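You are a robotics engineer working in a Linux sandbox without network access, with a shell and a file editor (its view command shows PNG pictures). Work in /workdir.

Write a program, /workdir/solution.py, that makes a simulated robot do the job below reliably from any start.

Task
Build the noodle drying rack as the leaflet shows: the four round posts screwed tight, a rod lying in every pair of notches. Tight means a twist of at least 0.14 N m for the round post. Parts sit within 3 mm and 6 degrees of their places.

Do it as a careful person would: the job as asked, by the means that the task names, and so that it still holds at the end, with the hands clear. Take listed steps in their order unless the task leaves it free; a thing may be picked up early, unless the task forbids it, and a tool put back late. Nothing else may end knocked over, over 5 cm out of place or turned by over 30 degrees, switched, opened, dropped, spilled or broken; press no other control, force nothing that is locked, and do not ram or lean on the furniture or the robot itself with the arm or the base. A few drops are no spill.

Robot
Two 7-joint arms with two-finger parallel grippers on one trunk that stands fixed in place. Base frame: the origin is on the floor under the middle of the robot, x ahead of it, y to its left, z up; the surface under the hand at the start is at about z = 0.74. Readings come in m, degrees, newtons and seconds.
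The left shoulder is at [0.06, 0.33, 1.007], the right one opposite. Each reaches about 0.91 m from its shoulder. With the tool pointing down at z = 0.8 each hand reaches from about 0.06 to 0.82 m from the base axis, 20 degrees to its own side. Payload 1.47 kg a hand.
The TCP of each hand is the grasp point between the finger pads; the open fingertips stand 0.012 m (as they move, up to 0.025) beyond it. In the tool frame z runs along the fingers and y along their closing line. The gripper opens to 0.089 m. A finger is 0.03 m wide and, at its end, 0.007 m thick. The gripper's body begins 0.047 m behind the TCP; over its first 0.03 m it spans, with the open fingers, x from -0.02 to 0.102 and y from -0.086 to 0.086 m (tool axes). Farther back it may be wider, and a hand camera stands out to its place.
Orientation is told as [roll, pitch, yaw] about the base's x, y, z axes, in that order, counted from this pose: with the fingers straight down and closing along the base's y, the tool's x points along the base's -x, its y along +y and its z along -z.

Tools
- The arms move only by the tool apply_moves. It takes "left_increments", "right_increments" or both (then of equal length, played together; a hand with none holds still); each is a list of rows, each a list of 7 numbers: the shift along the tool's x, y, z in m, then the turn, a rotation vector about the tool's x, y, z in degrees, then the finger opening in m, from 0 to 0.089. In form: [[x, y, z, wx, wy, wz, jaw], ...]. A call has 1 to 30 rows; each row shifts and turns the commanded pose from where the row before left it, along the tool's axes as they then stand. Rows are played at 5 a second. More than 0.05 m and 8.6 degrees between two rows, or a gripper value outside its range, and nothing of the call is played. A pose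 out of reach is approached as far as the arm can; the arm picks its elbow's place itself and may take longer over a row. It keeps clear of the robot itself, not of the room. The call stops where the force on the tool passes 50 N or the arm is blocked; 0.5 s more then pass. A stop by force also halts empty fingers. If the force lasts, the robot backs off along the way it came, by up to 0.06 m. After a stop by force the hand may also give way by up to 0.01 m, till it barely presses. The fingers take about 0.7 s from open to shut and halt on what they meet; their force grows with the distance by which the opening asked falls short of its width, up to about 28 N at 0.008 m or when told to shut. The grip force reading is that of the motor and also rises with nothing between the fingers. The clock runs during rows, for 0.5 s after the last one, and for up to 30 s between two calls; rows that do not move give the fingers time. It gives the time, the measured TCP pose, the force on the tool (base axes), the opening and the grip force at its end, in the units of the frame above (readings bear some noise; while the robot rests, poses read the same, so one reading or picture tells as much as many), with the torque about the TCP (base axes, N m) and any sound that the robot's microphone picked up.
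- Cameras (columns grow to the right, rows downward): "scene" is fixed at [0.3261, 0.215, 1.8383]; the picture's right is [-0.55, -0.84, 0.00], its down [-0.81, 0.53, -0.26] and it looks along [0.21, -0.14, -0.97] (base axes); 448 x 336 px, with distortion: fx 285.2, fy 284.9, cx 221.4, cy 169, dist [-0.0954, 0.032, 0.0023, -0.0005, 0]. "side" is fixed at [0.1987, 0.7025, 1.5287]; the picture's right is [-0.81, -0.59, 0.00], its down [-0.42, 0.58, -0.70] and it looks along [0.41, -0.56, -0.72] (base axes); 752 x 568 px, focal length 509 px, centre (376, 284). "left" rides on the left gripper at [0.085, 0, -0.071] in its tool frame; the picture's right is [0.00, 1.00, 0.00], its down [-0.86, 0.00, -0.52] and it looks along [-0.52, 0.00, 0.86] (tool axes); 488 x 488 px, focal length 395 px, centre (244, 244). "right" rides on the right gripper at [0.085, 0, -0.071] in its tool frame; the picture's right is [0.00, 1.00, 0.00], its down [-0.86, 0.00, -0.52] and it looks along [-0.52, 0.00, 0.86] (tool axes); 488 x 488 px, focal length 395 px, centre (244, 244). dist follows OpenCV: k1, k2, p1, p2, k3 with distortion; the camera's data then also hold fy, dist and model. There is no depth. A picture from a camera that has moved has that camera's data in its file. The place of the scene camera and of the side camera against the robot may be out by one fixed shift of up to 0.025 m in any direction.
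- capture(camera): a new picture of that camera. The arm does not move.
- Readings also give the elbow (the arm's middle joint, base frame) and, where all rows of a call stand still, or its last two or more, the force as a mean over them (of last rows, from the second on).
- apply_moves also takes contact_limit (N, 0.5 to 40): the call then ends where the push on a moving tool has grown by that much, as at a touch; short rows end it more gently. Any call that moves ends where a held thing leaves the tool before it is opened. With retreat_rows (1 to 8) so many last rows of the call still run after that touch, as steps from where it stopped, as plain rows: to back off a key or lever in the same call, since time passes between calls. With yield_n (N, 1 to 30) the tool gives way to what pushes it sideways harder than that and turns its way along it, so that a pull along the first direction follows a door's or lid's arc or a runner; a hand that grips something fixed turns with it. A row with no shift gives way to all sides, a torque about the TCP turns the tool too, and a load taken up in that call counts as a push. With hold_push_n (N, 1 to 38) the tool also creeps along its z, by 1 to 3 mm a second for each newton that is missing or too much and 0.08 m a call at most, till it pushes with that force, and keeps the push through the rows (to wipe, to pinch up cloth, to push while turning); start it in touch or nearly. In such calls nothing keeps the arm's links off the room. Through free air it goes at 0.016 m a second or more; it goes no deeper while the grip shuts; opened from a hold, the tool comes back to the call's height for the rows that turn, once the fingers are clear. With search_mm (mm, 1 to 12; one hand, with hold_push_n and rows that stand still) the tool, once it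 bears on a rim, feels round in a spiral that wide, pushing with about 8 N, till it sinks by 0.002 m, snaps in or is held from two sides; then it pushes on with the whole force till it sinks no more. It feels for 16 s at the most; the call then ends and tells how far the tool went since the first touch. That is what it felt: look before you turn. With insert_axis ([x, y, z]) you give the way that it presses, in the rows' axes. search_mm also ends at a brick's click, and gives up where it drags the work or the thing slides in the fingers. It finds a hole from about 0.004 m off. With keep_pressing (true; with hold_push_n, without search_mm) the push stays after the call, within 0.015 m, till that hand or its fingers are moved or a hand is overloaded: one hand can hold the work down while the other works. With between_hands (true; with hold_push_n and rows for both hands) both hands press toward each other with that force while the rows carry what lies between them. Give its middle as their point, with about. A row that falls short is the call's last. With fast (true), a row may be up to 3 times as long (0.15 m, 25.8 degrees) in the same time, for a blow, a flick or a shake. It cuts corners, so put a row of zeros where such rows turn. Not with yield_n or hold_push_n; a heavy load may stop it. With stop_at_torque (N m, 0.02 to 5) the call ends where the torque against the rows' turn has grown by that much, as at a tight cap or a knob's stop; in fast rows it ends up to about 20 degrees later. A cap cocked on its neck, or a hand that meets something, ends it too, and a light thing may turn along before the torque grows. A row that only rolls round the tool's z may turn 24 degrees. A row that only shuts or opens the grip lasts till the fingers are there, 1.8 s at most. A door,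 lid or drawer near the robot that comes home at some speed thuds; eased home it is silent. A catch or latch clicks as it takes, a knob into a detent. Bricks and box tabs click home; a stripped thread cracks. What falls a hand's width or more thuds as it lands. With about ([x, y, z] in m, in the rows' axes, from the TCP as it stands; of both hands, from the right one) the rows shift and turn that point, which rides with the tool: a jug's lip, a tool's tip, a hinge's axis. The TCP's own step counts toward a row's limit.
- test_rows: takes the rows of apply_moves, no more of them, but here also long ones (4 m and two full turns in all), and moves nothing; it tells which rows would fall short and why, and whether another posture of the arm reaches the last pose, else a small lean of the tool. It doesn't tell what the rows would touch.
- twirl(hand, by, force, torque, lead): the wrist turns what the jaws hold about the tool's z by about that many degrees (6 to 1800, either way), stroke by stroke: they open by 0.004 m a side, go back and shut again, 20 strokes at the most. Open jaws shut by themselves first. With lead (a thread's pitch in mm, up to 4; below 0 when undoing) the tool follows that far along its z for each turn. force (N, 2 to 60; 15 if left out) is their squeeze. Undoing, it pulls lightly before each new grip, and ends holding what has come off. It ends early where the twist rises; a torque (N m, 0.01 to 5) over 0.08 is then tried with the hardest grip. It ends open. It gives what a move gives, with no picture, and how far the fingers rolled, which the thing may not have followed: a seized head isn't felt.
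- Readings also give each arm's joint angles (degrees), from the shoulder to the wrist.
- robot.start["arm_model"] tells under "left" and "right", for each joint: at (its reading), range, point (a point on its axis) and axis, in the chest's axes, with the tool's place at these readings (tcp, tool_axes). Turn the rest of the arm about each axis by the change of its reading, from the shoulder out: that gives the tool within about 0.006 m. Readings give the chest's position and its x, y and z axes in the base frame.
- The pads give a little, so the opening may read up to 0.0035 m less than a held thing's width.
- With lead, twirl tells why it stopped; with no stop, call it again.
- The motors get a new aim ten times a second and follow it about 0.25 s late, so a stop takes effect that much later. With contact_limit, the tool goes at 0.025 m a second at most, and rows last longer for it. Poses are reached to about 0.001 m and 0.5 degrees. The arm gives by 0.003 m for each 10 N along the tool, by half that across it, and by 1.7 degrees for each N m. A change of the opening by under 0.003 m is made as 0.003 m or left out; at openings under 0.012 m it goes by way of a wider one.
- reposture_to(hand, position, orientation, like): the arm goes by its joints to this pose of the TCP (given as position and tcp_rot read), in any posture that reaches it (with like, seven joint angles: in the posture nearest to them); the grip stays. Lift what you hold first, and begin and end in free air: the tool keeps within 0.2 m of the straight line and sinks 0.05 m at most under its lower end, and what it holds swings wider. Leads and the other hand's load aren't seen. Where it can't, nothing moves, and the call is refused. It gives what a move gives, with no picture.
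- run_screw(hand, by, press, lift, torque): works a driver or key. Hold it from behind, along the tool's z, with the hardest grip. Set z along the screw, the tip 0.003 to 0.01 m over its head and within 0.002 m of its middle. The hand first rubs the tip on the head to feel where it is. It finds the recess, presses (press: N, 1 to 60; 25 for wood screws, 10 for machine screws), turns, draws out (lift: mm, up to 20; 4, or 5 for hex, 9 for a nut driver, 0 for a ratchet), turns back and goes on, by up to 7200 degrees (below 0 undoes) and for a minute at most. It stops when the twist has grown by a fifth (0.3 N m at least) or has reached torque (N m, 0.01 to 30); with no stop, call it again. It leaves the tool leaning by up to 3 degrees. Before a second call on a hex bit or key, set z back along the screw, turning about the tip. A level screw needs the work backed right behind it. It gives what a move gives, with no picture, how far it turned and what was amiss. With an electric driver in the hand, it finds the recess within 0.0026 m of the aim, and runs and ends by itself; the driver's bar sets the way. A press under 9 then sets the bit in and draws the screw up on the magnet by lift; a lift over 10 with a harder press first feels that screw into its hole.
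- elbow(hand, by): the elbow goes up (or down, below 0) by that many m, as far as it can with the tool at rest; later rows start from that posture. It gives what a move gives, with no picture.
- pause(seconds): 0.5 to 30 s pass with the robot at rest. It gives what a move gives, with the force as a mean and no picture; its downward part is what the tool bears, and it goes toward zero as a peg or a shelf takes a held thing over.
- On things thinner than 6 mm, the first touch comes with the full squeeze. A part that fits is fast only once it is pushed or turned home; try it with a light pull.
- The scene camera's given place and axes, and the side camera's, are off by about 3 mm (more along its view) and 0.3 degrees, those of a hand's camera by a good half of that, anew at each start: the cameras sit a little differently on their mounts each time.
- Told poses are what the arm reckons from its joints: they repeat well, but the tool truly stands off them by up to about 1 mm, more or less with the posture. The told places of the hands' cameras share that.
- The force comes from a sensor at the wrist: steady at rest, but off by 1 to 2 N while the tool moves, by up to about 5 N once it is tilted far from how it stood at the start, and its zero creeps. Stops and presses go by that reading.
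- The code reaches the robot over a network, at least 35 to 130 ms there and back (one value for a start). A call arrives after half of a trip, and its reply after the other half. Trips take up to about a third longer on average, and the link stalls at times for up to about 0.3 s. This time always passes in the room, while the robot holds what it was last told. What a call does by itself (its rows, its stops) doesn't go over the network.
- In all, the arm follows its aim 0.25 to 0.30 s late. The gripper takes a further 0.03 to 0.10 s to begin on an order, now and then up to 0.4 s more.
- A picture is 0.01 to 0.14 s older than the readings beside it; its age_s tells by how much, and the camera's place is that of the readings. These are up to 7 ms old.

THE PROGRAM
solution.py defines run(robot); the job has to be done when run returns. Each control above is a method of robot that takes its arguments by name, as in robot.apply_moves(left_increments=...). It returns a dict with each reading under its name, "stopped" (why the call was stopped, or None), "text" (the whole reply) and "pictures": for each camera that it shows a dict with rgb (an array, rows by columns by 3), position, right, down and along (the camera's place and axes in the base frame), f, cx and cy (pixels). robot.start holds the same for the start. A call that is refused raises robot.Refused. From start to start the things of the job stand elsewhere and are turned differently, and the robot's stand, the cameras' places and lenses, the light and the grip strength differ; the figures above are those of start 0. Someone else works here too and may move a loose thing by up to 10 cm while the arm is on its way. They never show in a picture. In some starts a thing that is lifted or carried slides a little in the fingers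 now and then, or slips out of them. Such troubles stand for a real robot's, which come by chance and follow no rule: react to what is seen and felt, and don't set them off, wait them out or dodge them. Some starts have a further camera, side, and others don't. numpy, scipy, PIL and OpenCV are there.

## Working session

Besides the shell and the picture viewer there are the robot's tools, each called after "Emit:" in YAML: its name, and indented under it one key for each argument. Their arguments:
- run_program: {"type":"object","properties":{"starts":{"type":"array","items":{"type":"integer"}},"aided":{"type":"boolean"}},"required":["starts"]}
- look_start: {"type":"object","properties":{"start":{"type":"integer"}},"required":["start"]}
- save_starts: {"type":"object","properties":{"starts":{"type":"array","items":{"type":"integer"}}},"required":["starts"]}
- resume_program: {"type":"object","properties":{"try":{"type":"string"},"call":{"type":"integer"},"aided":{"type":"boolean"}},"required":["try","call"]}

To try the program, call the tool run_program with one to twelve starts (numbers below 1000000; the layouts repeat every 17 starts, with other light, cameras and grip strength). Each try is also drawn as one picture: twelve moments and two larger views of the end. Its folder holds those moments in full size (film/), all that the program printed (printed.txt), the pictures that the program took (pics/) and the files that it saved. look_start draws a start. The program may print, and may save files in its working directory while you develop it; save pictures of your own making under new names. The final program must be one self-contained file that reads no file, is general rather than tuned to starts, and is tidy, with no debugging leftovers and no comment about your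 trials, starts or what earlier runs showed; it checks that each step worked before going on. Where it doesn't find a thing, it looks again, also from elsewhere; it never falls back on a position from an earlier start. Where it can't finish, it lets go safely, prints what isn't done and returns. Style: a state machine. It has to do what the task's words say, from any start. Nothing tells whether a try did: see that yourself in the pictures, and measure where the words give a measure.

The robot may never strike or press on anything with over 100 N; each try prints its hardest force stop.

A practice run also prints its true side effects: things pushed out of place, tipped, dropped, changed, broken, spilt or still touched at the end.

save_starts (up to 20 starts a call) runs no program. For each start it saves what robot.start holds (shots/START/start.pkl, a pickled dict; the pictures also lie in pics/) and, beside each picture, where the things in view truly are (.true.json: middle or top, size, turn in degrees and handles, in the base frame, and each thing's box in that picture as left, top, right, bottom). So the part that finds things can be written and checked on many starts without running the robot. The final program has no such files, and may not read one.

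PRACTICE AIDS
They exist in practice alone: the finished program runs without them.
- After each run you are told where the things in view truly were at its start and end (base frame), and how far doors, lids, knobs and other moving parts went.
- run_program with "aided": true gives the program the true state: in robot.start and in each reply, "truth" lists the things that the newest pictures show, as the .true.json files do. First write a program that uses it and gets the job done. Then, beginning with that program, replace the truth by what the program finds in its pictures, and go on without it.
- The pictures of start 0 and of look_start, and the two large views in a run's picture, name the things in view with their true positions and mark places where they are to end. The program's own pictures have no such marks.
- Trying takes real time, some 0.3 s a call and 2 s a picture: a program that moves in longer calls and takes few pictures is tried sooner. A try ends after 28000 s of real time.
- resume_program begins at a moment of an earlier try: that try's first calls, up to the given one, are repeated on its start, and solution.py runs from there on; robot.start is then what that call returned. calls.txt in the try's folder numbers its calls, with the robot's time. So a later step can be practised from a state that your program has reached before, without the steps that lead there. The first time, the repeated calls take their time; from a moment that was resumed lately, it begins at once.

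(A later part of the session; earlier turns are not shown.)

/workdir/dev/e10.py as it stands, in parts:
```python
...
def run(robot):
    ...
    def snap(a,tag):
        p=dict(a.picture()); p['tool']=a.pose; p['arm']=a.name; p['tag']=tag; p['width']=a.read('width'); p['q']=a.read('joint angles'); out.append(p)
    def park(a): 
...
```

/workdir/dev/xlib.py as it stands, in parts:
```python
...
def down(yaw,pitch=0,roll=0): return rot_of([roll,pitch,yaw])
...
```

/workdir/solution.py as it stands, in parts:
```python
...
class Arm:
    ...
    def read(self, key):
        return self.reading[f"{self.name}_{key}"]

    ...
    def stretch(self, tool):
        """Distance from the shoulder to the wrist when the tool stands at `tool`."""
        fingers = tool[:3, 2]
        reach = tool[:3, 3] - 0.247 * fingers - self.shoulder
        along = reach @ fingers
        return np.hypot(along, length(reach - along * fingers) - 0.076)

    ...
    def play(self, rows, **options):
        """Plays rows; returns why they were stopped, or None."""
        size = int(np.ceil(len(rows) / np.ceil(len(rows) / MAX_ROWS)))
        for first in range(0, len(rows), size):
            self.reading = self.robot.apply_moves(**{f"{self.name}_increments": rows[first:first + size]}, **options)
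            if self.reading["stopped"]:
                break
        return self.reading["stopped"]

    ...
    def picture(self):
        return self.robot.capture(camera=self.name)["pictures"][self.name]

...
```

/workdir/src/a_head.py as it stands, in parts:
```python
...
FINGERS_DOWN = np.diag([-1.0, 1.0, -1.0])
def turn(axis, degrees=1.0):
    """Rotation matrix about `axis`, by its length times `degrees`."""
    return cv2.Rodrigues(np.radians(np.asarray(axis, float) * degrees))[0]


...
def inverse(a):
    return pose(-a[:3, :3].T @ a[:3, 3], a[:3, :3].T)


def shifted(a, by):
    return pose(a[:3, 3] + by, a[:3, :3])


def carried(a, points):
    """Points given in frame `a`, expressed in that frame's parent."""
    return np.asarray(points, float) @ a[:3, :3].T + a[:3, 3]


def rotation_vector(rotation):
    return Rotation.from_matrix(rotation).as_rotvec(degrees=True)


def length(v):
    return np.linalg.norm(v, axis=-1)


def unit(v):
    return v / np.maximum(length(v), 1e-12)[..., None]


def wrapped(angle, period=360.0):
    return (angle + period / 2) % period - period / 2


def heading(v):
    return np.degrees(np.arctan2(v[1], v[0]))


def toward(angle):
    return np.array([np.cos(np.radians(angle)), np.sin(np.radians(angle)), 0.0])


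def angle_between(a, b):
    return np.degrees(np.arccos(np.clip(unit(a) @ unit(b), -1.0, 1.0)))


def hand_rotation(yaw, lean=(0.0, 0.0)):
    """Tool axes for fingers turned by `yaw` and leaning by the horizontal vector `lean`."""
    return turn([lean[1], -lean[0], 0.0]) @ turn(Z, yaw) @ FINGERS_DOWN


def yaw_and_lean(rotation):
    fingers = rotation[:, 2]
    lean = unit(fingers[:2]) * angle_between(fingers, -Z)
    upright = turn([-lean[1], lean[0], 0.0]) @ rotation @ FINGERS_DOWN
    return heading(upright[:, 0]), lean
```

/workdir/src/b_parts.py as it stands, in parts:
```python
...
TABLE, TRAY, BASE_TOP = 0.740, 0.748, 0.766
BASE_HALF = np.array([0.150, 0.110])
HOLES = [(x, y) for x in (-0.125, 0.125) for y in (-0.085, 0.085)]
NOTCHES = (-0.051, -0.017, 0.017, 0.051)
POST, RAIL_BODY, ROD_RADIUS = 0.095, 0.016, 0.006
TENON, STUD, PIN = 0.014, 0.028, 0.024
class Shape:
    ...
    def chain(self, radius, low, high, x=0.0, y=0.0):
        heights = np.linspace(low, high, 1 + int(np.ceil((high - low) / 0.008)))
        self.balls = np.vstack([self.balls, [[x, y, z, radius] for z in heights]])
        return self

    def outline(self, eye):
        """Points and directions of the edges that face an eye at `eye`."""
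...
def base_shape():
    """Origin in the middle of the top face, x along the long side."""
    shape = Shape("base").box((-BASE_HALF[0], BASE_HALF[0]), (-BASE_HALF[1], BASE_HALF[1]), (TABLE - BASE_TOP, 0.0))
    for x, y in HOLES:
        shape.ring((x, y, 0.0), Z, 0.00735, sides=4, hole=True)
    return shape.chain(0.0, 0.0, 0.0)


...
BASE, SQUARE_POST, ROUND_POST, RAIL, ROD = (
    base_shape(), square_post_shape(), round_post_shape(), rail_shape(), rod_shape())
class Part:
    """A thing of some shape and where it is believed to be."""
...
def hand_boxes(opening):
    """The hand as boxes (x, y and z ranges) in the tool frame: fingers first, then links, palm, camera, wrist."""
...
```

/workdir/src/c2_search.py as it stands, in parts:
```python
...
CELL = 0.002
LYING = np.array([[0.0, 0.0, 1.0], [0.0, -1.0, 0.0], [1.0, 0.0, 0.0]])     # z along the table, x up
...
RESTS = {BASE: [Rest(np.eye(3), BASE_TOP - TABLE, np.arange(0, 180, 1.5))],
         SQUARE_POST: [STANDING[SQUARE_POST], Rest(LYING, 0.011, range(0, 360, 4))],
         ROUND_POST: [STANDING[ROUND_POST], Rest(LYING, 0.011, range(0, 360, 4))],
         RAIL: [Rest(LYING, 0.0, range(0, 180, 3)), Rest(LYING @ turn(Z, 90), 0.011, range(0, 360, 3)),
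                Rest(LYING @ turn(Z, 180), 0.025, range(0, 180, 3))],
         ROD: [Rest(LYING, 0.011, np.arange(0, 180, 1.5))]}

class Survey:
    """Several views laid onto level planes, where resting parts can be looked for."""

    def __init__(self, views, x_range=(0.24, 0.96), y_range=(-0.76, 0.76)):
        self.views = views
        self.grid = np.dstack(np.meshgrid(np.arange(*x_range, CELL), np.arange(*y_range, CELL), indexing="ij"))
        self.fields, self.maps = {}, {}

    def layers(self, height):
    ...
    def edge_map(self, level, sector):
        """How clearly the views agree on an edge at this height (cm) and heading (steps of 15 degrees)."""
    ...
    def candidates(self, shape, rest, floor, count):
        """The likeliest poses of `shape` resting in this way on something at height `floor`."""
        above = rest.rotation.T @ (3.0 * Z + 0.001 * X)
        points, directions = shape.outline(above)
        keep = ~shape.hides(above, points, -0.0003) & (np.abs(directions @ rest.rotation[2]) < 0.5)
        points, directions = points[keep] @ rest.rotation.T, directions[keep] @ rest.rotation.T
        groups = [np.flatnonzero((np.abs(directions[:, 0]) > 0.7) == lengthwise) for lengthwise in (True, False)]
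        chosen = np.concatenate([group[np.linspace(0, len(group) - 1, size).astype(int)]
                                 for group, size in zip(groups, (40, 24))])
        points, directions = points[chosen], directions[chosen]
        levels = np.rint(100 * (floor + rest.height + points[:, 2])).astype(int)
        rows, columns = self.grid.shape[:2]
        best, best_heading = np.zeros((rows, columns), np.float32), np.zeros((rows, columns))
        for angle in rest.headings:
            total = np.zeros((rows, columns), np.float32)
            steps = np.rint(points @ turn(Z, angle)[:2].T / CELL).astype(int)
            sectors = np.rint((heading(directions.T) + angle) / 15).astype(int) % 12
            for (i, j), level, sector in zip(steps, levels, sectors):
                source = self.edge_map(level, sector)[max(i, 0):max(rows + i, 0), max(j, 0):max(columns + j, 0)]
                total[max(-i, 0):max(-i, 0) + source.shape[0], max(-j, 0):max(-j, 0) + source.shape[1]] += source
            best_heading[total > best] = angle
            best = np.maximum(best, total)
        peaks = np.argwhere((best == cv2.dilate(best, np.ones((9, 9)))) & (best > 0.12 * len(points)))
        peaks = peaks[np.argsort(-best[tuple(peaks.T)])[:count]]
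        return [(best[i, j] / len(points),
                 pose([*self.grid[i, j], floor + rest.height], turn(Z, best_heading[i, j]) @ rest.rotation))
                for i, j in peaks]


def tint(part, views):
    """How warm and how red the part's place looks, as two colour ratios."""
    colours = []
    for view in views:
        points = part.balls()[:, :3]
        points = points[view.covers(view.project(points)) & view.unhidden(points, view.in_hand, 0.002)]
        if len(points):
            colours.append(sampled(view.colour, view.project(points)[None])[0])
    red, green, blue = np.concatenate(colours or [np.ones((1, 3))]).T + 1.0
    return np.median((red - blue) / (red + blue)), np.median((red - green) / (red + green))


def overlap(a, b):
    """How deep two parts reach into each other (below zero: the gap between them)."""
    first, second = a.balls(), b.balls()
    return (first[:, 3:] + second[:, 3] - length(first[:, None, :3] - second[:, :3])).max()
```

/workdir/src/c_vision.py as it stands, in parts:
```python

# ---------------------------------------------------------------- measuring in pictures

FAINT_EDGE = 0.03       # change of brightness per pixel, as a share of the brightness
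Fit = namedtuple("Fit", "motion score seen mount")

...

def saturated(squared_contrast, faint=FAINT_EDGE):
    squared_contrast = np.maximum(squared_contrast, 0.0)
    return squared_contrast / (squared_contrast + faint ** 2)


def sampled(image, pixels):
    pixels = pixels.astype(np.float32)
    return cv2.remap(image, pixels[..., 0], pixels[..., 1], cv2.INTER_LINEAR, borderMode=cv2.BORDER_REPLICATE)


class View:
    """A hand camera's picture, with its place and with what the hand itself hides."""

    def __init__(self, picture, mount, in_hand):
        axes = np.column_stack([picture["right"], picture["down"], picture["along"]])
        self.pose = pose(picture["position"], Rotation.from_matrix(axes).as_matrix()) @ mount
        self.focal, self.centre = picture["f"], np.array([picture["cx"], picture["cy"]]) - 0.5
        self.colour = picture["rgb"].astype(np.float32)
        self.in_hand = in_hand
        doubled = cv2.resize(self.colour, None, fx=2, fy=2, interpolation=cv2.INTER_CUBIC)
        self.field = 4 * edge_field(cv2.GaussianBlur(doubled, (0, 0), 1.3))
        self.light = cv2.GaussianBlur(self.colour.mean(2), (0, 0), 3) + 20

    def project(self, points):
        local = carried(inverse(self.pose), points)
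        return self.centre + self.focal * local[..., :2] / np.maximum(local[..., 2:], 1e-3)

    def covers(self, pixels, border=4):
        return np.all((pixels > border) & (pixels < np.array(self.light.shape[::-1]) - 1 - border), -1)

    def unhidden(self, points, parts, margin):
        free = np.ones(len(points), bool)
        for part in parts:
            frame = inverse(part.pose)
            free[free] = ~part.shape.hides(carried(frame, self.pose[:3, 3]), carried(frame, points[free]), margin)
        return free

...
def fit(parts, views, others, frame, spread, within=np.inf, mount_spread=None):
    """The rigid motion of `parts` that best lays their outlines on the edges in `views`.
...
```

View /workdir/v/a.png

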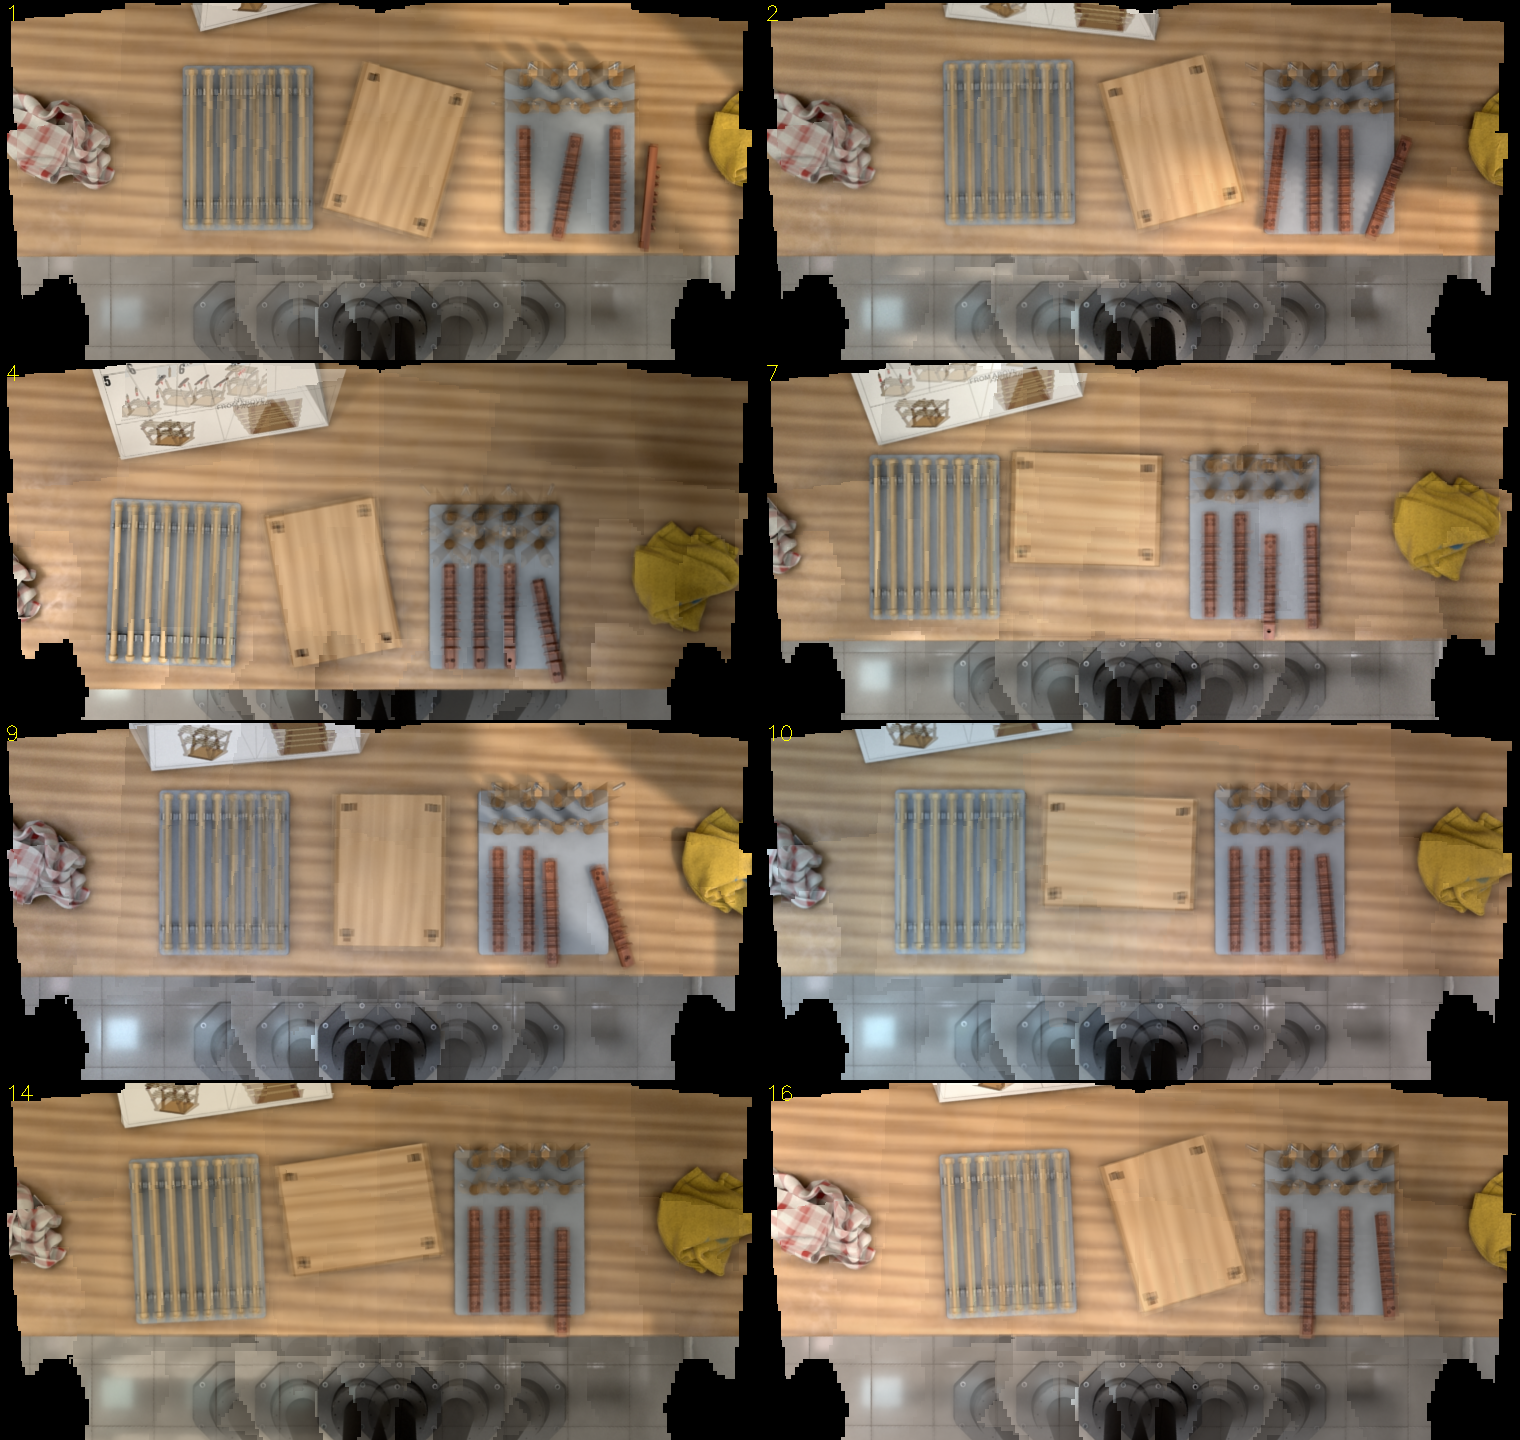

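```bash
cd /workdir; python - <<'EOF'
s=open('src/a_head.py').read()
i=s.index('def yaw_and_lean')
s=s[:i]+'''def yaw_of(tool):
    """The yaw that `hand_rotation` takes, for one tool pose or a stack of them."""
    across, fingers = tool[..., :3, 0], tool[..., :3, 2]
    return heading(-across - (fingers - Z) * across[..., 2:] / (1.0001 - fingers[..., 2:]))


def lean_of(tool):
    """The lean that `hand_rotation` takes, for one tool pose or a stack of them."""
    return unit(tool[..., :2, 2]) * angle_between(tool[..., :3, 2], -Z)[..., None]

'''
s=s.replace("return np.degrees(np.arctan2(v[1], v[0]))","return np.degrees(np.arctan2(v[..., 1], v[..., 0]))")
s=s.replace('''def shifted(a, by):
    return pose(a[:3, 3] + by, a[:3, :3])
''','''def shifted(a, by):
    result = a.copy()
    result[..., :3, 3] += by
    return result


def turned(a, centre, axis, degrees):
    """Pose `a` turned about a line through `centre`."""
    return pose(centre, turn(axis, degrees)) @ shifted(a, -np.asarray(centre))
''')
open('src/a_head.py','w').write(s)

s=open('src/c_vision.py').read()
s=s.replace('''    def __init__(self, picture, mount, in_hand):''','''    def __init__(self, picture, in_hand, mount, balance):''')
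s=s.replace('''self.colour = picture["rgb"].astype(np.float32)''','''self.colour = (picture["rgb"] * balance).astype(np.float32)''')
s=s.replace('''def saturated(''','''def material(colour):
    """Which colours are those of plain wood, and which those of the red-brown rails."""
    red, green, blue = np.moveaxis(colour + 1.0, -1, 0)
    warmth, redness = (red - blue) / (red + blue), (red - green) / (red + green)
    warm = (warmth > 0.12) & (redness > 0.24 * warmth)
    return warm & (redness <= 0.56 * warmth), warm & (redness > 0.56 * warmth)


def white_balance(pictures):
    """Gains that give the table top, the commonest warm colour, its usual tone."""
    colours = np.concatenate([picture["rgb"][:280:4, ::4].reshape(-1, 3) for picture in pictures]) + 1.0
    ratios = colours / colours[:, 1:2]
    warmth = ratios[:, 0] / ratios[:, 2]
    return TABLE_TONE / np.median(ratios[warmth > np.median(warmth) * 0.9], 0)


def saturated(''')
s=s.replace('''Fit = namedtuple''','''TABLE_TONE = np.array([1.255, 1.0, 0.715])
Fit = namedtuple''')
open('src/c_vision.py','w').write(s)

s=open('src/c2_search.py').read()
s=s.replace("heading(directions.T)","heading(directions)")
s=s.replace('''        rows, columns = self.grid.shape[:2]
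        best, best_heading = np.zeros((rows, columns), np.float32), np.zeros((rows, columns))
        for angle in rest.headings:
            total = np.zeros((rows, columns), np.float32)
            steps = np.rint(points @ turn(Z, angle)[:2].T / CELL).astype(int)
            sectors = np.rint((heading(directions) + angle) / 15).astype(int) % 12
            for (i, j), level, sector in zip(steps, levels, sectors):
                source = self.edge_map(level, sector)[max(i, 0):max(rows + i, 0), max(j, 0):max(columns + j, 0)]
                total[max(-i, 0):max(-i, 0) + source.shape[0], max(-j, 0):max(-j, 0) + source.shape[1]] += source
''','''        inside = shape.balls[np.linspace(0, len(shape.balls) - 1, 9).astype(int), :3] @ rest.rotation.T
        right_colour = material(self.colours(np.median(levels) / 100))[shape is RAIL].astype(np.float32)
        best, best_heading = np.zeros_like(right_colour), np.zeros_like(right_colour)
        for angle in rest.headings:
            sectors = np.rint((heading(directions) + angle) / 15).astype(int) % 12
            total = mean_at([self.edge_map(*key) for key in zip(levels, sectors)], points @ turn(Z, angle).T)
            total *= mean_at([right_colour] * len(inside), inside @ turn(Z, angle).T)
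''')
s=s.replace("(best > 0.12 * len(points))","(best > 0.15)").replace("best[i, j] / len(points),\n                 pose(","best[i, j],\n                 pose(")
s=s.replace('''        return [(best[i, j],
                 pose([*self.grid[i, j], floor + rest.height], turn(Z, best_heading[i, j]) @ rest.rotation))
                for i, j in peaks]''','''        return [Part(shape, pose([*self.grid[i, j], floor + rest.height], turn(Z, best_heading[i, j]) @ rest.rotation))
                for i, j in peaks]''')
s=s.replace('''class Survey:''','''def mean_at(maps, offsets):
    """For every cell, the mean of the maps' values at their offsets from that cell."""
    total = np.zeros_like(maps[0])
    rows, columns = total.shape
    for values, (i, j) in zip(maps, np.rint(offsets[:, :2] / CELL).astype(int)):
        source = values[max(i, 0):rows + min(i, 0), max(j, 0):columns + min(j, 0)]
        total[max(-i, 0):rows - max(i, 0), max(-j, 0):columns - max(j, 0)] += source
    return total / len(maps)


class Survey:''')
s=s.replace('''    def __init__(self, views, x_range=(0.24, 0.96), y_range=(-0.76, 0.76)):
        self.views = views
        self.grid = np.dstack(np.meshgrid(np.arange(*x_range, CELL), np.arange(*y_range, CELL), indexing="ij"))
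''','''    grid = np.dstack(np.meshgrid(np.arange(0.24, 0.96, CELL), np.arange(-0.76, 0.76, CELL), indexing="ij"))

    def __init__(self, views):
        self.views = views
''')
i=s.index('def tint'); j=s.index('def overlap')
s=s[:i]+'''def has_its_colour(part, views):
    """Whether the part's place mostly shows the colour that the part has."""
    right = []
    for view in views:
        points = part.balls()[:, :3]
        points = points[view.covers(view.project(points)) & view.unhidden(points, view.in_hand, 0.002)]
        if len(points):
            right.extend(material(sampled(view.colour, view.project(points)[None])[0])[part.shape is RAIL])
    return np.mean(right or [0]) > 0.45


'''+s[j:]
open('src/c2_search.py','w').write(s)

s=open('src/b_parts.py').read()
s=s.replace('''    return shape.chain(0.0, 0.0, 0.0)''','''    for x, y in itertools.product((-0.1, 0.0, 0.1), (-0.06, 0.0, 0.06)):
        shape.chain(0.013, -0.013, -0.013, x, y)
    return shape''')
open('src/b_parts.py','w').write(s)
EOF
cat > src/d_arm.py <<'EOF'

# ---------------------------------------------------------------- the arms

SHOULDERS = {"left": np.array([0.06, 0.33, 1.007]), "right": np.array([0.06, -0.33, 1.007])}
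CAMERA = np.array([0.085, 0.0, -0.071])
JAW_OPEN = 0.089
MAX_ROWS = 30
MAX_STRETCH = 0.638
MAX_WRIST_TURN = 125.0


class Halted(Exception):
    """A move that should have gone through free air did not get there."""


class Arm:
    """One arm with its camera: moves along straight lines and keeps its latest readings."""

    def __init__(self, robot, name):
        self.robot, self.name = robot, name
        self.reading = robot.start
        self.jaw = min(self.read("width"), JAW_OPEN)
        self.side = 1 if name == "left" else -1
        self.shoulder = SHOULDERS[name]
        self.mount, self.balance = np.eye(4), np.ones(3)
        self.load = None        # the part in the fingers, with its pose in the tool frame

    def read(self, key):
        return self.reading[f"{self.name}_{key}"]

    @property
    def pose(self):
        attitude = Rotation.from_euler("xyz", self.read("tcp_rot"), degrees=True).as_matrix()
        return pose(self.read("position"), attitude @ FINGERS_DOWN)

    def bearing(self, point):
        return heading(np.asarray(point) - self.shoulder)

    def stretch(self, tool):
        """Distance from the shoulder to the wrist when the tool stands at `tool`."""
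        along = tool[..., :3, 2]
        reach = tool[..., :3, 3] - 0.247 * along - self.shoulder
        ahead = np.sum(reach * along, -1)
        return np.hypot(ahead, length(reach - ahead[..., None] * along) - 0.076)

    def wrist_turn(self, tool):
        """Roughly how far the last joint is from the middle of its range."""
        return wrapped(yaw_of(tool) - self.bearing(tool[..., :3, 3] - 0.247 * tool[..., :3, 2]) - 180.0)

    def effort(self, tool):
        """How awkward a tool pose is; infinite where the arm cannot take it."""
        stretch, wrist, lean = self.stretch(tool), np.abs(self.wrist_turn(tool)), length(lean_of(tool))
        cost = (np.maximum(stretch - 0.59, 0.0) / 0.03) ** 2 + (wrist / 90.0) ** 2 + (lean / 22.0) ** 2 + lean / 40.0
        return np.where((stretch < MAX_STRETCH) & (wrist < MAX_WRIST_TURN) & (lean < 62.0), cost, np.inf)

    def within_reach(self, tool):
        """The pose, drawn toward the shoulder as far as it takes to reach it."""
        for _ in range(60):
            if self.stretch(tool) < MAX_STRETCH:
                break
            tool = shifted(tool, -0.004 * toward(self.bearing(tool[:3, 3])))
        return tool

    def overhead(self, camera):
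        """The tool pose that puts the camera at this point, looking nearly straight down."""
        outward = self.bearing(camera) / 2
        rotation = hand_rotation(180.0 + outward, 28.0 * toward(outward))
        return self.within_reach(pose(camera - rotation @ CAMERA, rotation))

    def path(self, goals, step, sweep):
        """Poses from here through `goals`; the hand turns the way its last joint allows."""
        poses, start = [], self.pose
        wound = self.side * self.read("joint angles")[6]
        wound += wrapped(self.wrist_turn(start) - wound)
        for goal in goals:
            yaw, lean, shift = yaw_of(start), lean_of(start), goal[:3, 3] - start[:3, 3]
            spin, swing = wrapped(yaw_of(goal) - yaw), lean_of(goal) - lean
            if abs(spin) > 10.0 or length(shift) > 0.1:
                spin += 360.0 * round((self.wrist_turn(goal) - wound - spin) / 360.0)
            count = int(np.ceil(max(length(shift) / step, (abs(spin) + length(swing)) / sweep, 1.0)))
            poses += [pose(start[:3, 3] + share * shift, hand_rotation(yaw + share * spin, lean + share * swing))
                      for share in np.arange(1, count + 1) / count]
            start, wound = goal, wound + spin + wrapped(self.wrist_turn(goal) - wound - spin)
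        return poses

    def rows(self, poses, jaws=None):
        """Increments from here through `poses`, rounded as the robot rounds them so that no error builds up."""
        rows, start = [], self.pose
        for goal, jaw in zip(poses, jaws or itertools.repeat(self.jaw)):
            change = inverse(start) @ goal
            shift, spin = np.round(change[:3, 3], 4), np.round(rotation_vector(change[:3, :3]), 1)
            rows.append([*shift.tolist(), *spin.tolist(), round(float(jaw), 4)])
            start = start @ pose(shift, turn(spin))
        return rows

    def can_follow(self, goals):
        rows = self.rows(self.path(goals, 0.5, 60.0))
        reply = self.robot.test_rows(**{f"{self.name}_increments": rows[:MAX_ROWS]})
        return f"{self.name} hand would fall short" not in reply

    def play(self, poses, jaws=None, **options):
        """Goes through `poses`, a row each; returns why it was stopped, or None."""
        rows = self.rows(poses, jaws)
        size = int(np.ceil(len(rows) / np.ceil(len(rows) / MAX_ROWS)))
        for first in range(0, len(rows), size):
            self.reading = self.robot.apply_moves(**{f"{self.name}_increments": rows[first:first + size]}, **options)
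            if self.reading["stopped"]:
                break
        return self.reading["stopped"]

    def follow(self, poses):
        """Goes through `poses` in free air."""
        stopped = self.play(poses)
        if not stopped and length(self.pose[:3, 3] - poses[-1][:3, 3]) > 0.004:
            stopped = self.play(self.path(poses[-1:], 0.015, 5.0))
        if stopped or length(self.pose[:3, 3] - poses[-1][:3, 3]) > 0.008:
            raise Halted(stopped or "the arm fell short")

    def move(self, *goals, step=0.02):
        self.follow(self.path(goals, step, 7.5))

    def rise(self, by):
        self.follow([self.within_reach(tool) for tool in self.path([shifted(self.pose, by * Z)], 0.012, 7.5)])

    def feel_toward(self, goal, force):
        """Goes slowly to `goal` or to the first touch; tells whether it touched."""
        return bool(self.play(self.path([goal], 0.004, 2.0), contact_limit=force))

    def settle(self, goal, point):
        """Works off the small error that a move leaves, for a point given in the tool frame."""
        for _ in range(4):
            here = self.pose
            miss = carried(goal, point) - carried(here, point)
            twist = rotation_vector(goal[:3, :3] @ here[:3, :3].T)
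            if length(miss[:2]) < 0.0003 and length(twist) < 0.4:
                break
            self.follow([shifted(turned(here, carried(here, point), twist, 0.7 * (length(twist) >= 0.4)), 0.7 * miss)])

    def set_jaw(self, opening):
        self.jaw = opening
        self.play([self.pose])

    def snapshot(self):
        """A picture, and the things at the hand that stand in its way."""
        in_hand = [fingers(self.pose, self.read("width"))]
        if self.load:
            in_hand.append(Part(self.load.shape, self.pose @ self.load.pose))
        return self.robot.capture(camera=self.name)["pictures"][self.name], in_hand

    def view(self, snapshot=None):
        return View(*(snapshot or self.snapshot()), self.mount, self.balance)

EOF
cat > src/e_scene.py <<'EOF'

# ---------------------------------------------------------------- what is where

STOCK = {RAIL: 4, ROD: 8, SQUARE_POST: 4, ROUND_POST: 4}
GOOD_FIT = 0.5
THREAD = 0.0042         # a round post slides onto its stud up to this far above its seat


class Slot:
    """A place on the rack; `entry` is how far above it a part first meets what holds it."""

    def __init__(self, step, shape, place, entry, supports=()):
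        self.step, self.shape, self.place, self.entry, self.supports = step, shape, place, entry, supports
        self.part, self.tight, self.attempts = None, False, 0

    @property
    def done(self):
        return self.part is not None and (self.tight or self.shape is not ROUND_POST)

    def __str__(self):
        return f"step {self.step}, {self.shape.name} at {np.round(self.place[:3, 3], 3).tolist()} on the base"


def rack_slots():
    """The places of all parts, by the steps of the leaflet (step 1 is the base itself)."""
    slots, holders = [], [[]] * 4
    for step, shape, level in ((2, SQUARE_POST, 0.0), (5, ROUND_POST, POST + RAIL_BODY)):
        into, onto = (TENON, STUD) if shape is SQUARE_POST else (STUD - RAIL_BODY, PIN)
        posts = [Slot(step, shape, pose((x, y, level)), into, below) for (x, y), below in zip(HOLES, holders)]
        rails = [Slot(step + 1, RAIL, pose((pair[0].place[0, 3], 0.0, level + POST), turn(Z, 90) @ LYING), onto, pair)
                 for pair in (posts[:2], posts[2:])]
        rods = [Slot(step + 2, ROD, pose((0.0, y, level + POST + RAIL_BODY + ROD_RADIUS), LYING), 0.009, rails)
                for y in NOTCHES]
        slots, holders = slots + posts + rails + rods, [[post] for post in posts]
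    return slots


class Ground:
    """Heights of the table, the trays and other things, taken from their colours."""

    def __init__(self, survey, base, parts):
        colour = survey.colours((TABLE + TRAY) / 2)
        wooden = np.logical_or(*material(colour))
        edge = int(np.median(np.argmax(cv2.erode(wooden.astype(np.uint8), np.ones((9, 1))), 0))) - 4
        self.edge = survey.grid[max(edge, 0), 0, 0]
        on_base = outside_base(base.pose, np.dstack([survey.grid, colour[..., 0]])) < 0.006
        other = (~wooden & ~on_base & (survey.grid[..., 0] > self.edge + 0.008)).astype(np.uint8)
        other = cv2.morphologyEx(cv2.morphologyEx(other, cv2.MORPH_OPEN, np.ones((3, 3))), cv2.MORPH_CLOSE, np.ones((13, 13)))
        count, labels = cv2.connectedComponents(other)
        laden = {labels[self.cells(part.middle)] for part in parts}
        self.heights = np.full(labels.shape, TABLE, np.float32)
        for label in range(1, count):
            patch = (labels == label).astype(np.uint8)
            corners = cv2.minAreaRect(cv2.findNonZero(patch))
            if label in laden and max(corners[1]) * CELL < 0.4:
                cv2.fillConvexPoly(self.heights, np.rint(cv2.boxPoints(corners)).astype(np.int32), TRAY)
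            elif patch.sum() * CELL ** 2 > 0.002:
                depth = cv2.distanceTransform(patch, cv2.DIST_L2, 3) * CELL
                self.heights[patch > 0] = TABLE + np.minimum(0.02 + 1.5 * depth[patch > 0], 0.2)
        self.room = cv2.distanceTransform((self.heights < TABLE + 0.001).astype(np.uint8), cv2.DIST_L2, 3) * CELL

    @staticmethod
    def cells(points):
        index = np.rint((np.asarray(points)[..., :2] - Survey.grid[0, 0]) / CELL).astype(int)
        return tuple(np.moveaxis(np.clip(index, 0, np.array(Survey.grid.shape[:2]) - 1), -1, 0))


def outside_base(base, points):
    """How far points lie outside the outline of the base at pose `base`."""
    return np.max(np.abs(carried(inverse(base), points)[..., :2]) - BASE_HALF, -1)


class Scene:
    """The base, the parts on it and the loose ones, kept up to date from pictures."""

    def __init__(self):
        self.base, self.ground = None, None
        self.slots, self.loose = rack_slots(), []
        self.holders = np.zeros((0, 4))      # cups, pegs and cradles on the trays, as balls

    def rack(self):
        return [self.base] + [slot.part for slot in self.slots if slot.part]

    def others(self, *parts):
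        return [part for part in self.rack() + self.loose if part not in parts]

    def missing(self, shape):
        return STOCK[shape] - sum(part.shape is shape for part in self.others())

    def height(self, points):
        on_base = outside_base(self.base.pose, points) < 0.003
        return np.maximum(self.ground.heights[Ground.cells(points)], BASE_TOP * on_base)

    def obstacles(self, *but):
        return np.vstack([self.holders] + [part.balls() for part in self.others(self.base, *but)])

    def clearance(self, tool, opening, obstacles, load=None):
        """The smallest gap between the hand, with what it holds, and everything else."""
        boxes = hand_boxes(opening)
        corners = carried(tool, [corner for box in boxes for corner in itertools.product(*box)])
        obstacles = obstacles[length(obstacles[:, :3] - tool[:3, 3]) < 0.35]
        local = carried(inverse(tool), obstacles[:, :3])[:, None]
        gaps = length(np.maximum(np.maximum(boxes[..., 0] - local, local - boxes[..., 1]), 0.0)) - obstacles[:, 3:]
        gap = min(gaps.min(initial=1.0), np.min(corners[:, 2] - self.height(corners)))
        return min(gap, self.part_clearance(Part(load.shape, tool @ load.pose), obstacles)) if load else gap

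    def part_clearance(self, part, obstacles):
        balls = part.balls()[::2]
        gaps = length(balls[:, None, :3] - obstacles[:, :3]) - balls[:, 3:] - obstacles[:, 3]
        return min(gaps.min(initial=1.0), np.min(balls[:, 2] - balls[:, 3] - self.height(balls[:, :3])))

    def target(self, slot):
        """Where the slot's part belongs, going by the parts that carry it."""
        place = self.base.pose @ slot.place
        supports = [support.part for support in slot.supports if support.part]
        if not supports:
            return place
        if slot.shape is ROD:
            points = [min(carried(rail.pose, [(RAIL_BODY, 0, notch) for notch in NOTCHES]),
                          key=lambda point: length(point - place[:3, 3])) for rail in supports]
        else:
            points = [carried(post.pose, (0, 0, POST + 0.02)) for post in supports]
        shift = (np.mean(points, 0) - place[:3, 3]) * (1, 1, 0)
        if slot.shape is ROD:
            shift -= place[:3, 2] * (shift @ place[:3, 2])
        if len(points) == 2:
            place = turned(place, place[:3, 3], Z, wrapped(heading(points[1] - points[0]) - heading(place[:3, 2]), 180))
        return shifted(place, shift)

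    def misplacement(self, slot, part):
        """The part's offset from the slot, along the base's axes, and its tilt."""
        place = self.base.pose @ slot.place
        offset = self.base.pose[:3, :3].T @ (part.middle - Part(slot.shape, place).middle)
        tilt = abs(wrapped(angle_between(part.pose[:3, 2], place[:3, 2]), 180))
        return offset, max(tilt, angle_between(part.pose[:3, 0], Z)) if slot.shape is RAIL else tilt

    def refit(self, part, views, shift, tilt, lift=None, spin=None):
        """Measures a part anew; it is updated only if its outline is found."""
        spread = [shift, shift, lift or shift, tilt, tilt, spin or tilt]
        found = fit([part], views, self.others(part), pose(part.middle), spread)
        if found.score > GOOD_FIT:
            part.pose = found.motion @ part.pose
        return found

    def refit_rack(self, views, focus, shift, spin, within=np.inf):
        """Measures anew where the base stands, with everything on it."""
        spread = [shift, shift, 0.0005, 0.0, 0.0, spin]
        found = fit(self.rack(), views, self.loose, pose(focus), spread, within)
        if found.score > GOOD_FIT - 0.1:
            lifted = found.motion @ self.base.pose
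            for part in self.rack():
                part.pose = found.motion @ part.pose
            return lifted
        return None

    def find_base(self, survey):
        """Looks for the base all over the table; what stands on it goes along."""
        best = Fit(None, GOOD_FIT - 0.15, 0, None)
        for guess in survey.candidates(BASE, RESTS[BASE][0], TABLE, 6):
            found = fit([guess], survey.views, [], guess.pose, [0.004, 0.004, 0.0, 0.0, 0.0, 1.5])
            if found.score > best.score:
                best = found._replace(motion=found.motion @ guess.pose)
        if best.motion is None:
            return False
        self.base = self.base or Part(BASE, best.motion)
        flip = pose(rotation=turn(Z, 180 * (best.motion[:3, 0] @ self.base.pose[:3, 0] < 0)))
        motion = best.motion @ flip @ inverse(self.base.pose)
        for part in self.rack():
            part.pose = motion @ part.pose
        return True

    def find_loose(self, survey, shape, floors, rests):
        """Adds the best matches for the missing parts of one shape."""
        scored = []
        for floor, rest in itertools.product(floors, rests):
            for guess in survey.candidates(shape, rest, floor, 10 + 3 * STOCK[shape]):
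                if all(overlap(guess, other) < 0.008 for other in self.others()):
                    found = self.refit(guess, survey.views, 0.003, 1.0, spin=2.0)
                    if GOOD_FIT - 0.25 < found.score < GOOD_FIT + 0.15:
                        found = self.refit(guess, survey.views, 0.004, 5.0, lift=0.006, spin=3.0)
                    if found.score > GOOD_FIT and found.seen > 40 and has_its_colour(guess, survey.views):
                        scored.append((found.score, guess))
        for _, part in sorted(scored, key=lambda entry: -entry[0]):
            if self.missing(shape) > 0 and all(overlap(part, other) < 0.005 for other in self.others()):
                self.loose.append(part)

    def take_stock(self, survey):
        """Keeps the loose parts that are still in place and looks for the others, in likely places first."""
        for part in list(self.loose):
            found = self.refit(part, survey.views, 0.002, 1.5)
            if found.score <= GOOD_FIT or not has_its_colour(part, survey.views):
                self.loose.remove(part)
        on_rack = sorted({round(slot.part.balls()[:, 2].max() + 0.004, 2) for slot in self.slots
                          if slot.part and slot.shape in (RAIL, ROD)})
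        for floors, count in (([TRAY - 0.002], 1), ([TRAY - 0.003, BASE_TOP] + on_rack, None)):
            for shape in STOCK:
                if self.missing(shape) > 0:
                    self.find_loose(survey, shape, floors, RESTS[shape][:count])

    def note_holders(self):
        """Remembers the cups, pegs and cradles that the parts rest in at the start."""
        for part in self.loose:
            if part.shape in (SQUARE_POST, ROUND_POST) and part.pose[2, 2] > 0.98:
                radius = 0.013 if part.shape is SQUARE_POST else 0.005
                self.holders = np.vstack([self.holders, [*part.pose[:2, 3], TRAY + 0.004, radius]])
            elif part.shape is ROD and part.pose[2, 3] > TRAY + 0.011:
                cradles = carried(part.pose, [(0, 0, -0.11), (0, 0, 0.11)]) - 0.008 * Z
                self.holders = np.vstack([self.holders, np.column_stack([cradles, (0.011, 0.011)])])

EOF
cat > dev/vlib.py <<'EOF'
import pickle,sys,os,time,glob
for _f in ('a_head','b_parts','c_vision','c2_search','d_arm','e_scene','f_plan','g_states'):
    if os.path.exists(f'/workdir/src/{_f}.py'): exec(compile(open(f'/workdir/src/{_f}.py').read(),_f,'exec'))
np.set_printoptions(precision=4,suppress=True,linewidth=170)
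def load(f): return pickle.load(open(f,'rb'))
def mkview(p,mount=np.eye(4),bal=np.ones(3)): return View(p,[fingers(p['tool'],p['width'])],mount,bal)
def lying(yaw,roll=0): return turn(Z,yaw)@LYING@turn(Z,roll)
def true_parts(T):
    P=[]
    for t in T:
        c=np.array(t['centre'])
        if 'base' in t['name']: P.append(Part(BASE,pose([c[0],c[1],BASE_TOP],turn(Z,t['yaw']))))
        elif 'square' in t['name']:
            P.append(Part(SQUARE_POST,pose([c[0],c[1],TRAY+TENON],turn(Z,t['yaw'])))); P.append(Part(ROUND_POST,pose([c[0]-0.053,c[1],TRAY])))
        elif 'rail' in t['name']:
            R=lying(t['yaw']+90,0 if c[2]>0.755 else 90); P.append(Part(RAIL,pose(c-0.0125*R[:,0],R)))
        elif 'rod' in t['name']: P.append(Part(ROD,pose(c,lying(t['yaw']))))
    return P
def draw(view,parts,others=(),scale=2,im=None,col=(0,255,0)):
    if im is None: im=cv2.resize(view.colour[:,:,::-1],None,fx=scale,fy=scale,interpolation=cv2.INTER_CUBIC).clip(0,255).astype(np.uint8)
    for p in parts:
        pts,n=view.outline([p],[q for q in list(parts)+list(others) if q is not p])
        for u in (view.project(pts)+0.5)*scale-0.5: cv2.circle(im,(int(round(u[0])),int(round(u[1]))),int(scale>2.5)*2,col,-1)
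    return im
def save(f,ims,cols):
    ims=list(ims)
    while len(ims)%cols: ims.append(ims[0]*0)
    if os.path.exists(f): os.remove(f)
    cv2.imwrite(f,np.vstack([np.hstack(ims[i:i+cols]) for i in range(0,len(ims),cols)]))
EOF
cat > dev/t6.py <<'EOF'
exec(open('/workdir/dev/vlib.py').read())
M=load('dev/mounts.pkl'); ims=[]; SC={}
for s in [int(a) for a in sys.argv[1:]]:
    D=load(f'runs/015_start{s}/data.pkl'); P0=true_parts(D['truth']); t=time.time()
    sv=[p for p in D['views'] if p['tag']=='survey']; B={a:white_balance([p for p in sv if p['arm']==a]) for a in('left','right')}
    sc=Scene(); ok=sc.find_base(Survey([mkview(p,np.eye(4),B[p['arm']]) for p in sv]))
    S=Survey([mkview(p,M[s,p['arm']],B[p['arm']]) for p in sv]); sc.take_stock(S); sc.ground=Ground(S,sc.base,sc.loose); sc.note_holders()
    out=f'{s} {time.time()-t:.1f}s edge {sc.ground.edge:.3f} miss {[sc.missing(k) for k in STOCK]} '
    for p in sc.others():
        f=fit([p],S.views,sc.others(p),pose(p.middle),[.001]*3+[.5]*3)
        out+=f"{p.shape.name[:3]}:{min(length(p.middle-o.middle) for o in P0 if o.shape is p.shape)*1000:.0f}/{f.score*100:.0f} "
    print(out)
    im=S.colours(0.744).astype(np.uint8); h=sc.ground.heights; im[...,0]=np.where(h>0.75,255,im[...,0]); im[...,1]=np.where(abs(h-TRAY)<1e-3,im[...,1]//2,im[...,1])
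    ims.append(cv2.resize(im[::-1,::-1,::-1],None,fx=0.6,fy=0.6)); 
    for p in sc.others(): p.shape=p.shape.name
    SC[s]=(sc.base.pose,[(p.shape,p.pose) for p in sc.loose],sc.holders,sc.ground.__dict__)
save('v/a.png',ims,3); pickle.dump(SC,open('dev/scenes.pkl','wb'))
EOF
python dev/t6.py 1 2 4 5 7 9 10 14 15 16
```

```text
1 54.4s edge 0.446 miss [0, 0, 4, 0] bas:1/75 rai:1/80 rai:1/78 rai:1/78 rod:4/84 rod:4/82 rod:4/82 rod:4/81 rod:4/81 rod:4/78 rod:4/75 rod:32/72 rou:1/81 rou:1/80 rou:1/79 rou:1/82 rai:2/76 
2 38.3s edge 0.446 miss [0, 0, 4, 0] bas:4/67 rai:1/77 rai:1/75 rai:1/75 rai:1/74 rod:5/69 rod:5/66 rod:12/65 rod:5/65 rod:12/65 rod:5/63 rod:32/61 rod:13/58 rou:1/80 rou:1/76 rou:1/75 rou:1/76 
4 31.1s edge 0.298 miss [0, 0, 3, 0] bas:2/78 rai:1/74 rai:1/74 rai:1/74 rai:1/72 rod:6/67 rod:5/66 rod:5/66 rod:12/65 rod:5/62 rod:32/62 rod:5/62 rod:11/61 rou:1/80 rou:1/79 rou:1/78 rou:1/72 squ:420/48 
5 58.4s edge 0.346 miss [0, 0, 4, 0] bas:3/65 rai:1/75 rai:0/74 rai:1/74 rod:4/64 rod:4/60 rod:4/59 rod:4/59 rod:4/59 rod:32/58 rod:4/57 rod:4/56 rou:1/81 rou:1/79 rou:1/78 rou:1/76 rai:2/77 
7 31.2s edge 0.396 miss [0, 0, 3, 0] bas:3/77 rai:1/76 rai:1/74 rai:1/73 rai:1/72 rod:3/65 rod:3/65 rod:3/62 rod:3/60 rod:3/60 rod:32/58 rod:3/58 rod:4/58 squ:1/57 rou:2/78 rou:2/77 rou:2/77 rou:1/75 
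9 30.3s edge 0.446 miss [0, 0, 4, 0] bas:2/56 rai:3/80 rai:3/79 rai:2/76 rai:1/76 rod:2/65 rod:3/63 rod:2/59 rod:2/57 rod:10/55 rod:2/54 rod:33/54 rod:10/53 rou:3/86 rou:2/84 rou:2/80 rou:3/79 
10 30.0s edge 0.446 miss [0, 0, 4, 0] bas:1/61 rai:2/76 rai:1/75 rai:2/74 rai:2/69 rod:4/63 rod:4/61 rod:4/61 rod:4/61 rod:4/58 rod:33/57 rod:4/53 rod:4/52 rou:1/79 rou:1/77 rou:1/73 rou:1/72 
14 27.4s edge 0.446 miss [0, 0, 4, 0] bas:2/67 rai:2/76 rai:3/76 rai:2/75 rai:2/65 rod:3/78 rod:4/76 rod:4/75 rod:3/70 rod:3/70 rod:11/68 rod:33/61 rod:12/61 rou:2/84 rou:2/80 rou:2/67 rou:2/66 
15 30.8s edge 0.396 miss [0, 0, 3, 0] bas:1/60 rai:1/66 rai:1/66 rai:1/64 rai:1/64 rod:2/66 rod:2/65 rod:2/63 rod:2/61 rod:3/61 rod:2/60 rod:3/58 rod:64/57 rou:1/70 rou:1/69 rou:1/64 rou:2/59 squ:2/57 
16 28.2s edge 0.446 miss [0, 0, 4, 0] bas:2/66 rai:2/81 rai:2/81 rai:2/79 rai:2/78 rod:4/78 rod:4/74 rod:4/73 rod:33/72 rod:3/72 rod:11/71 rod:12/71 rod:11/69 rou:1/86 rou:1/86 rou:1/84 rou:1/82 
```

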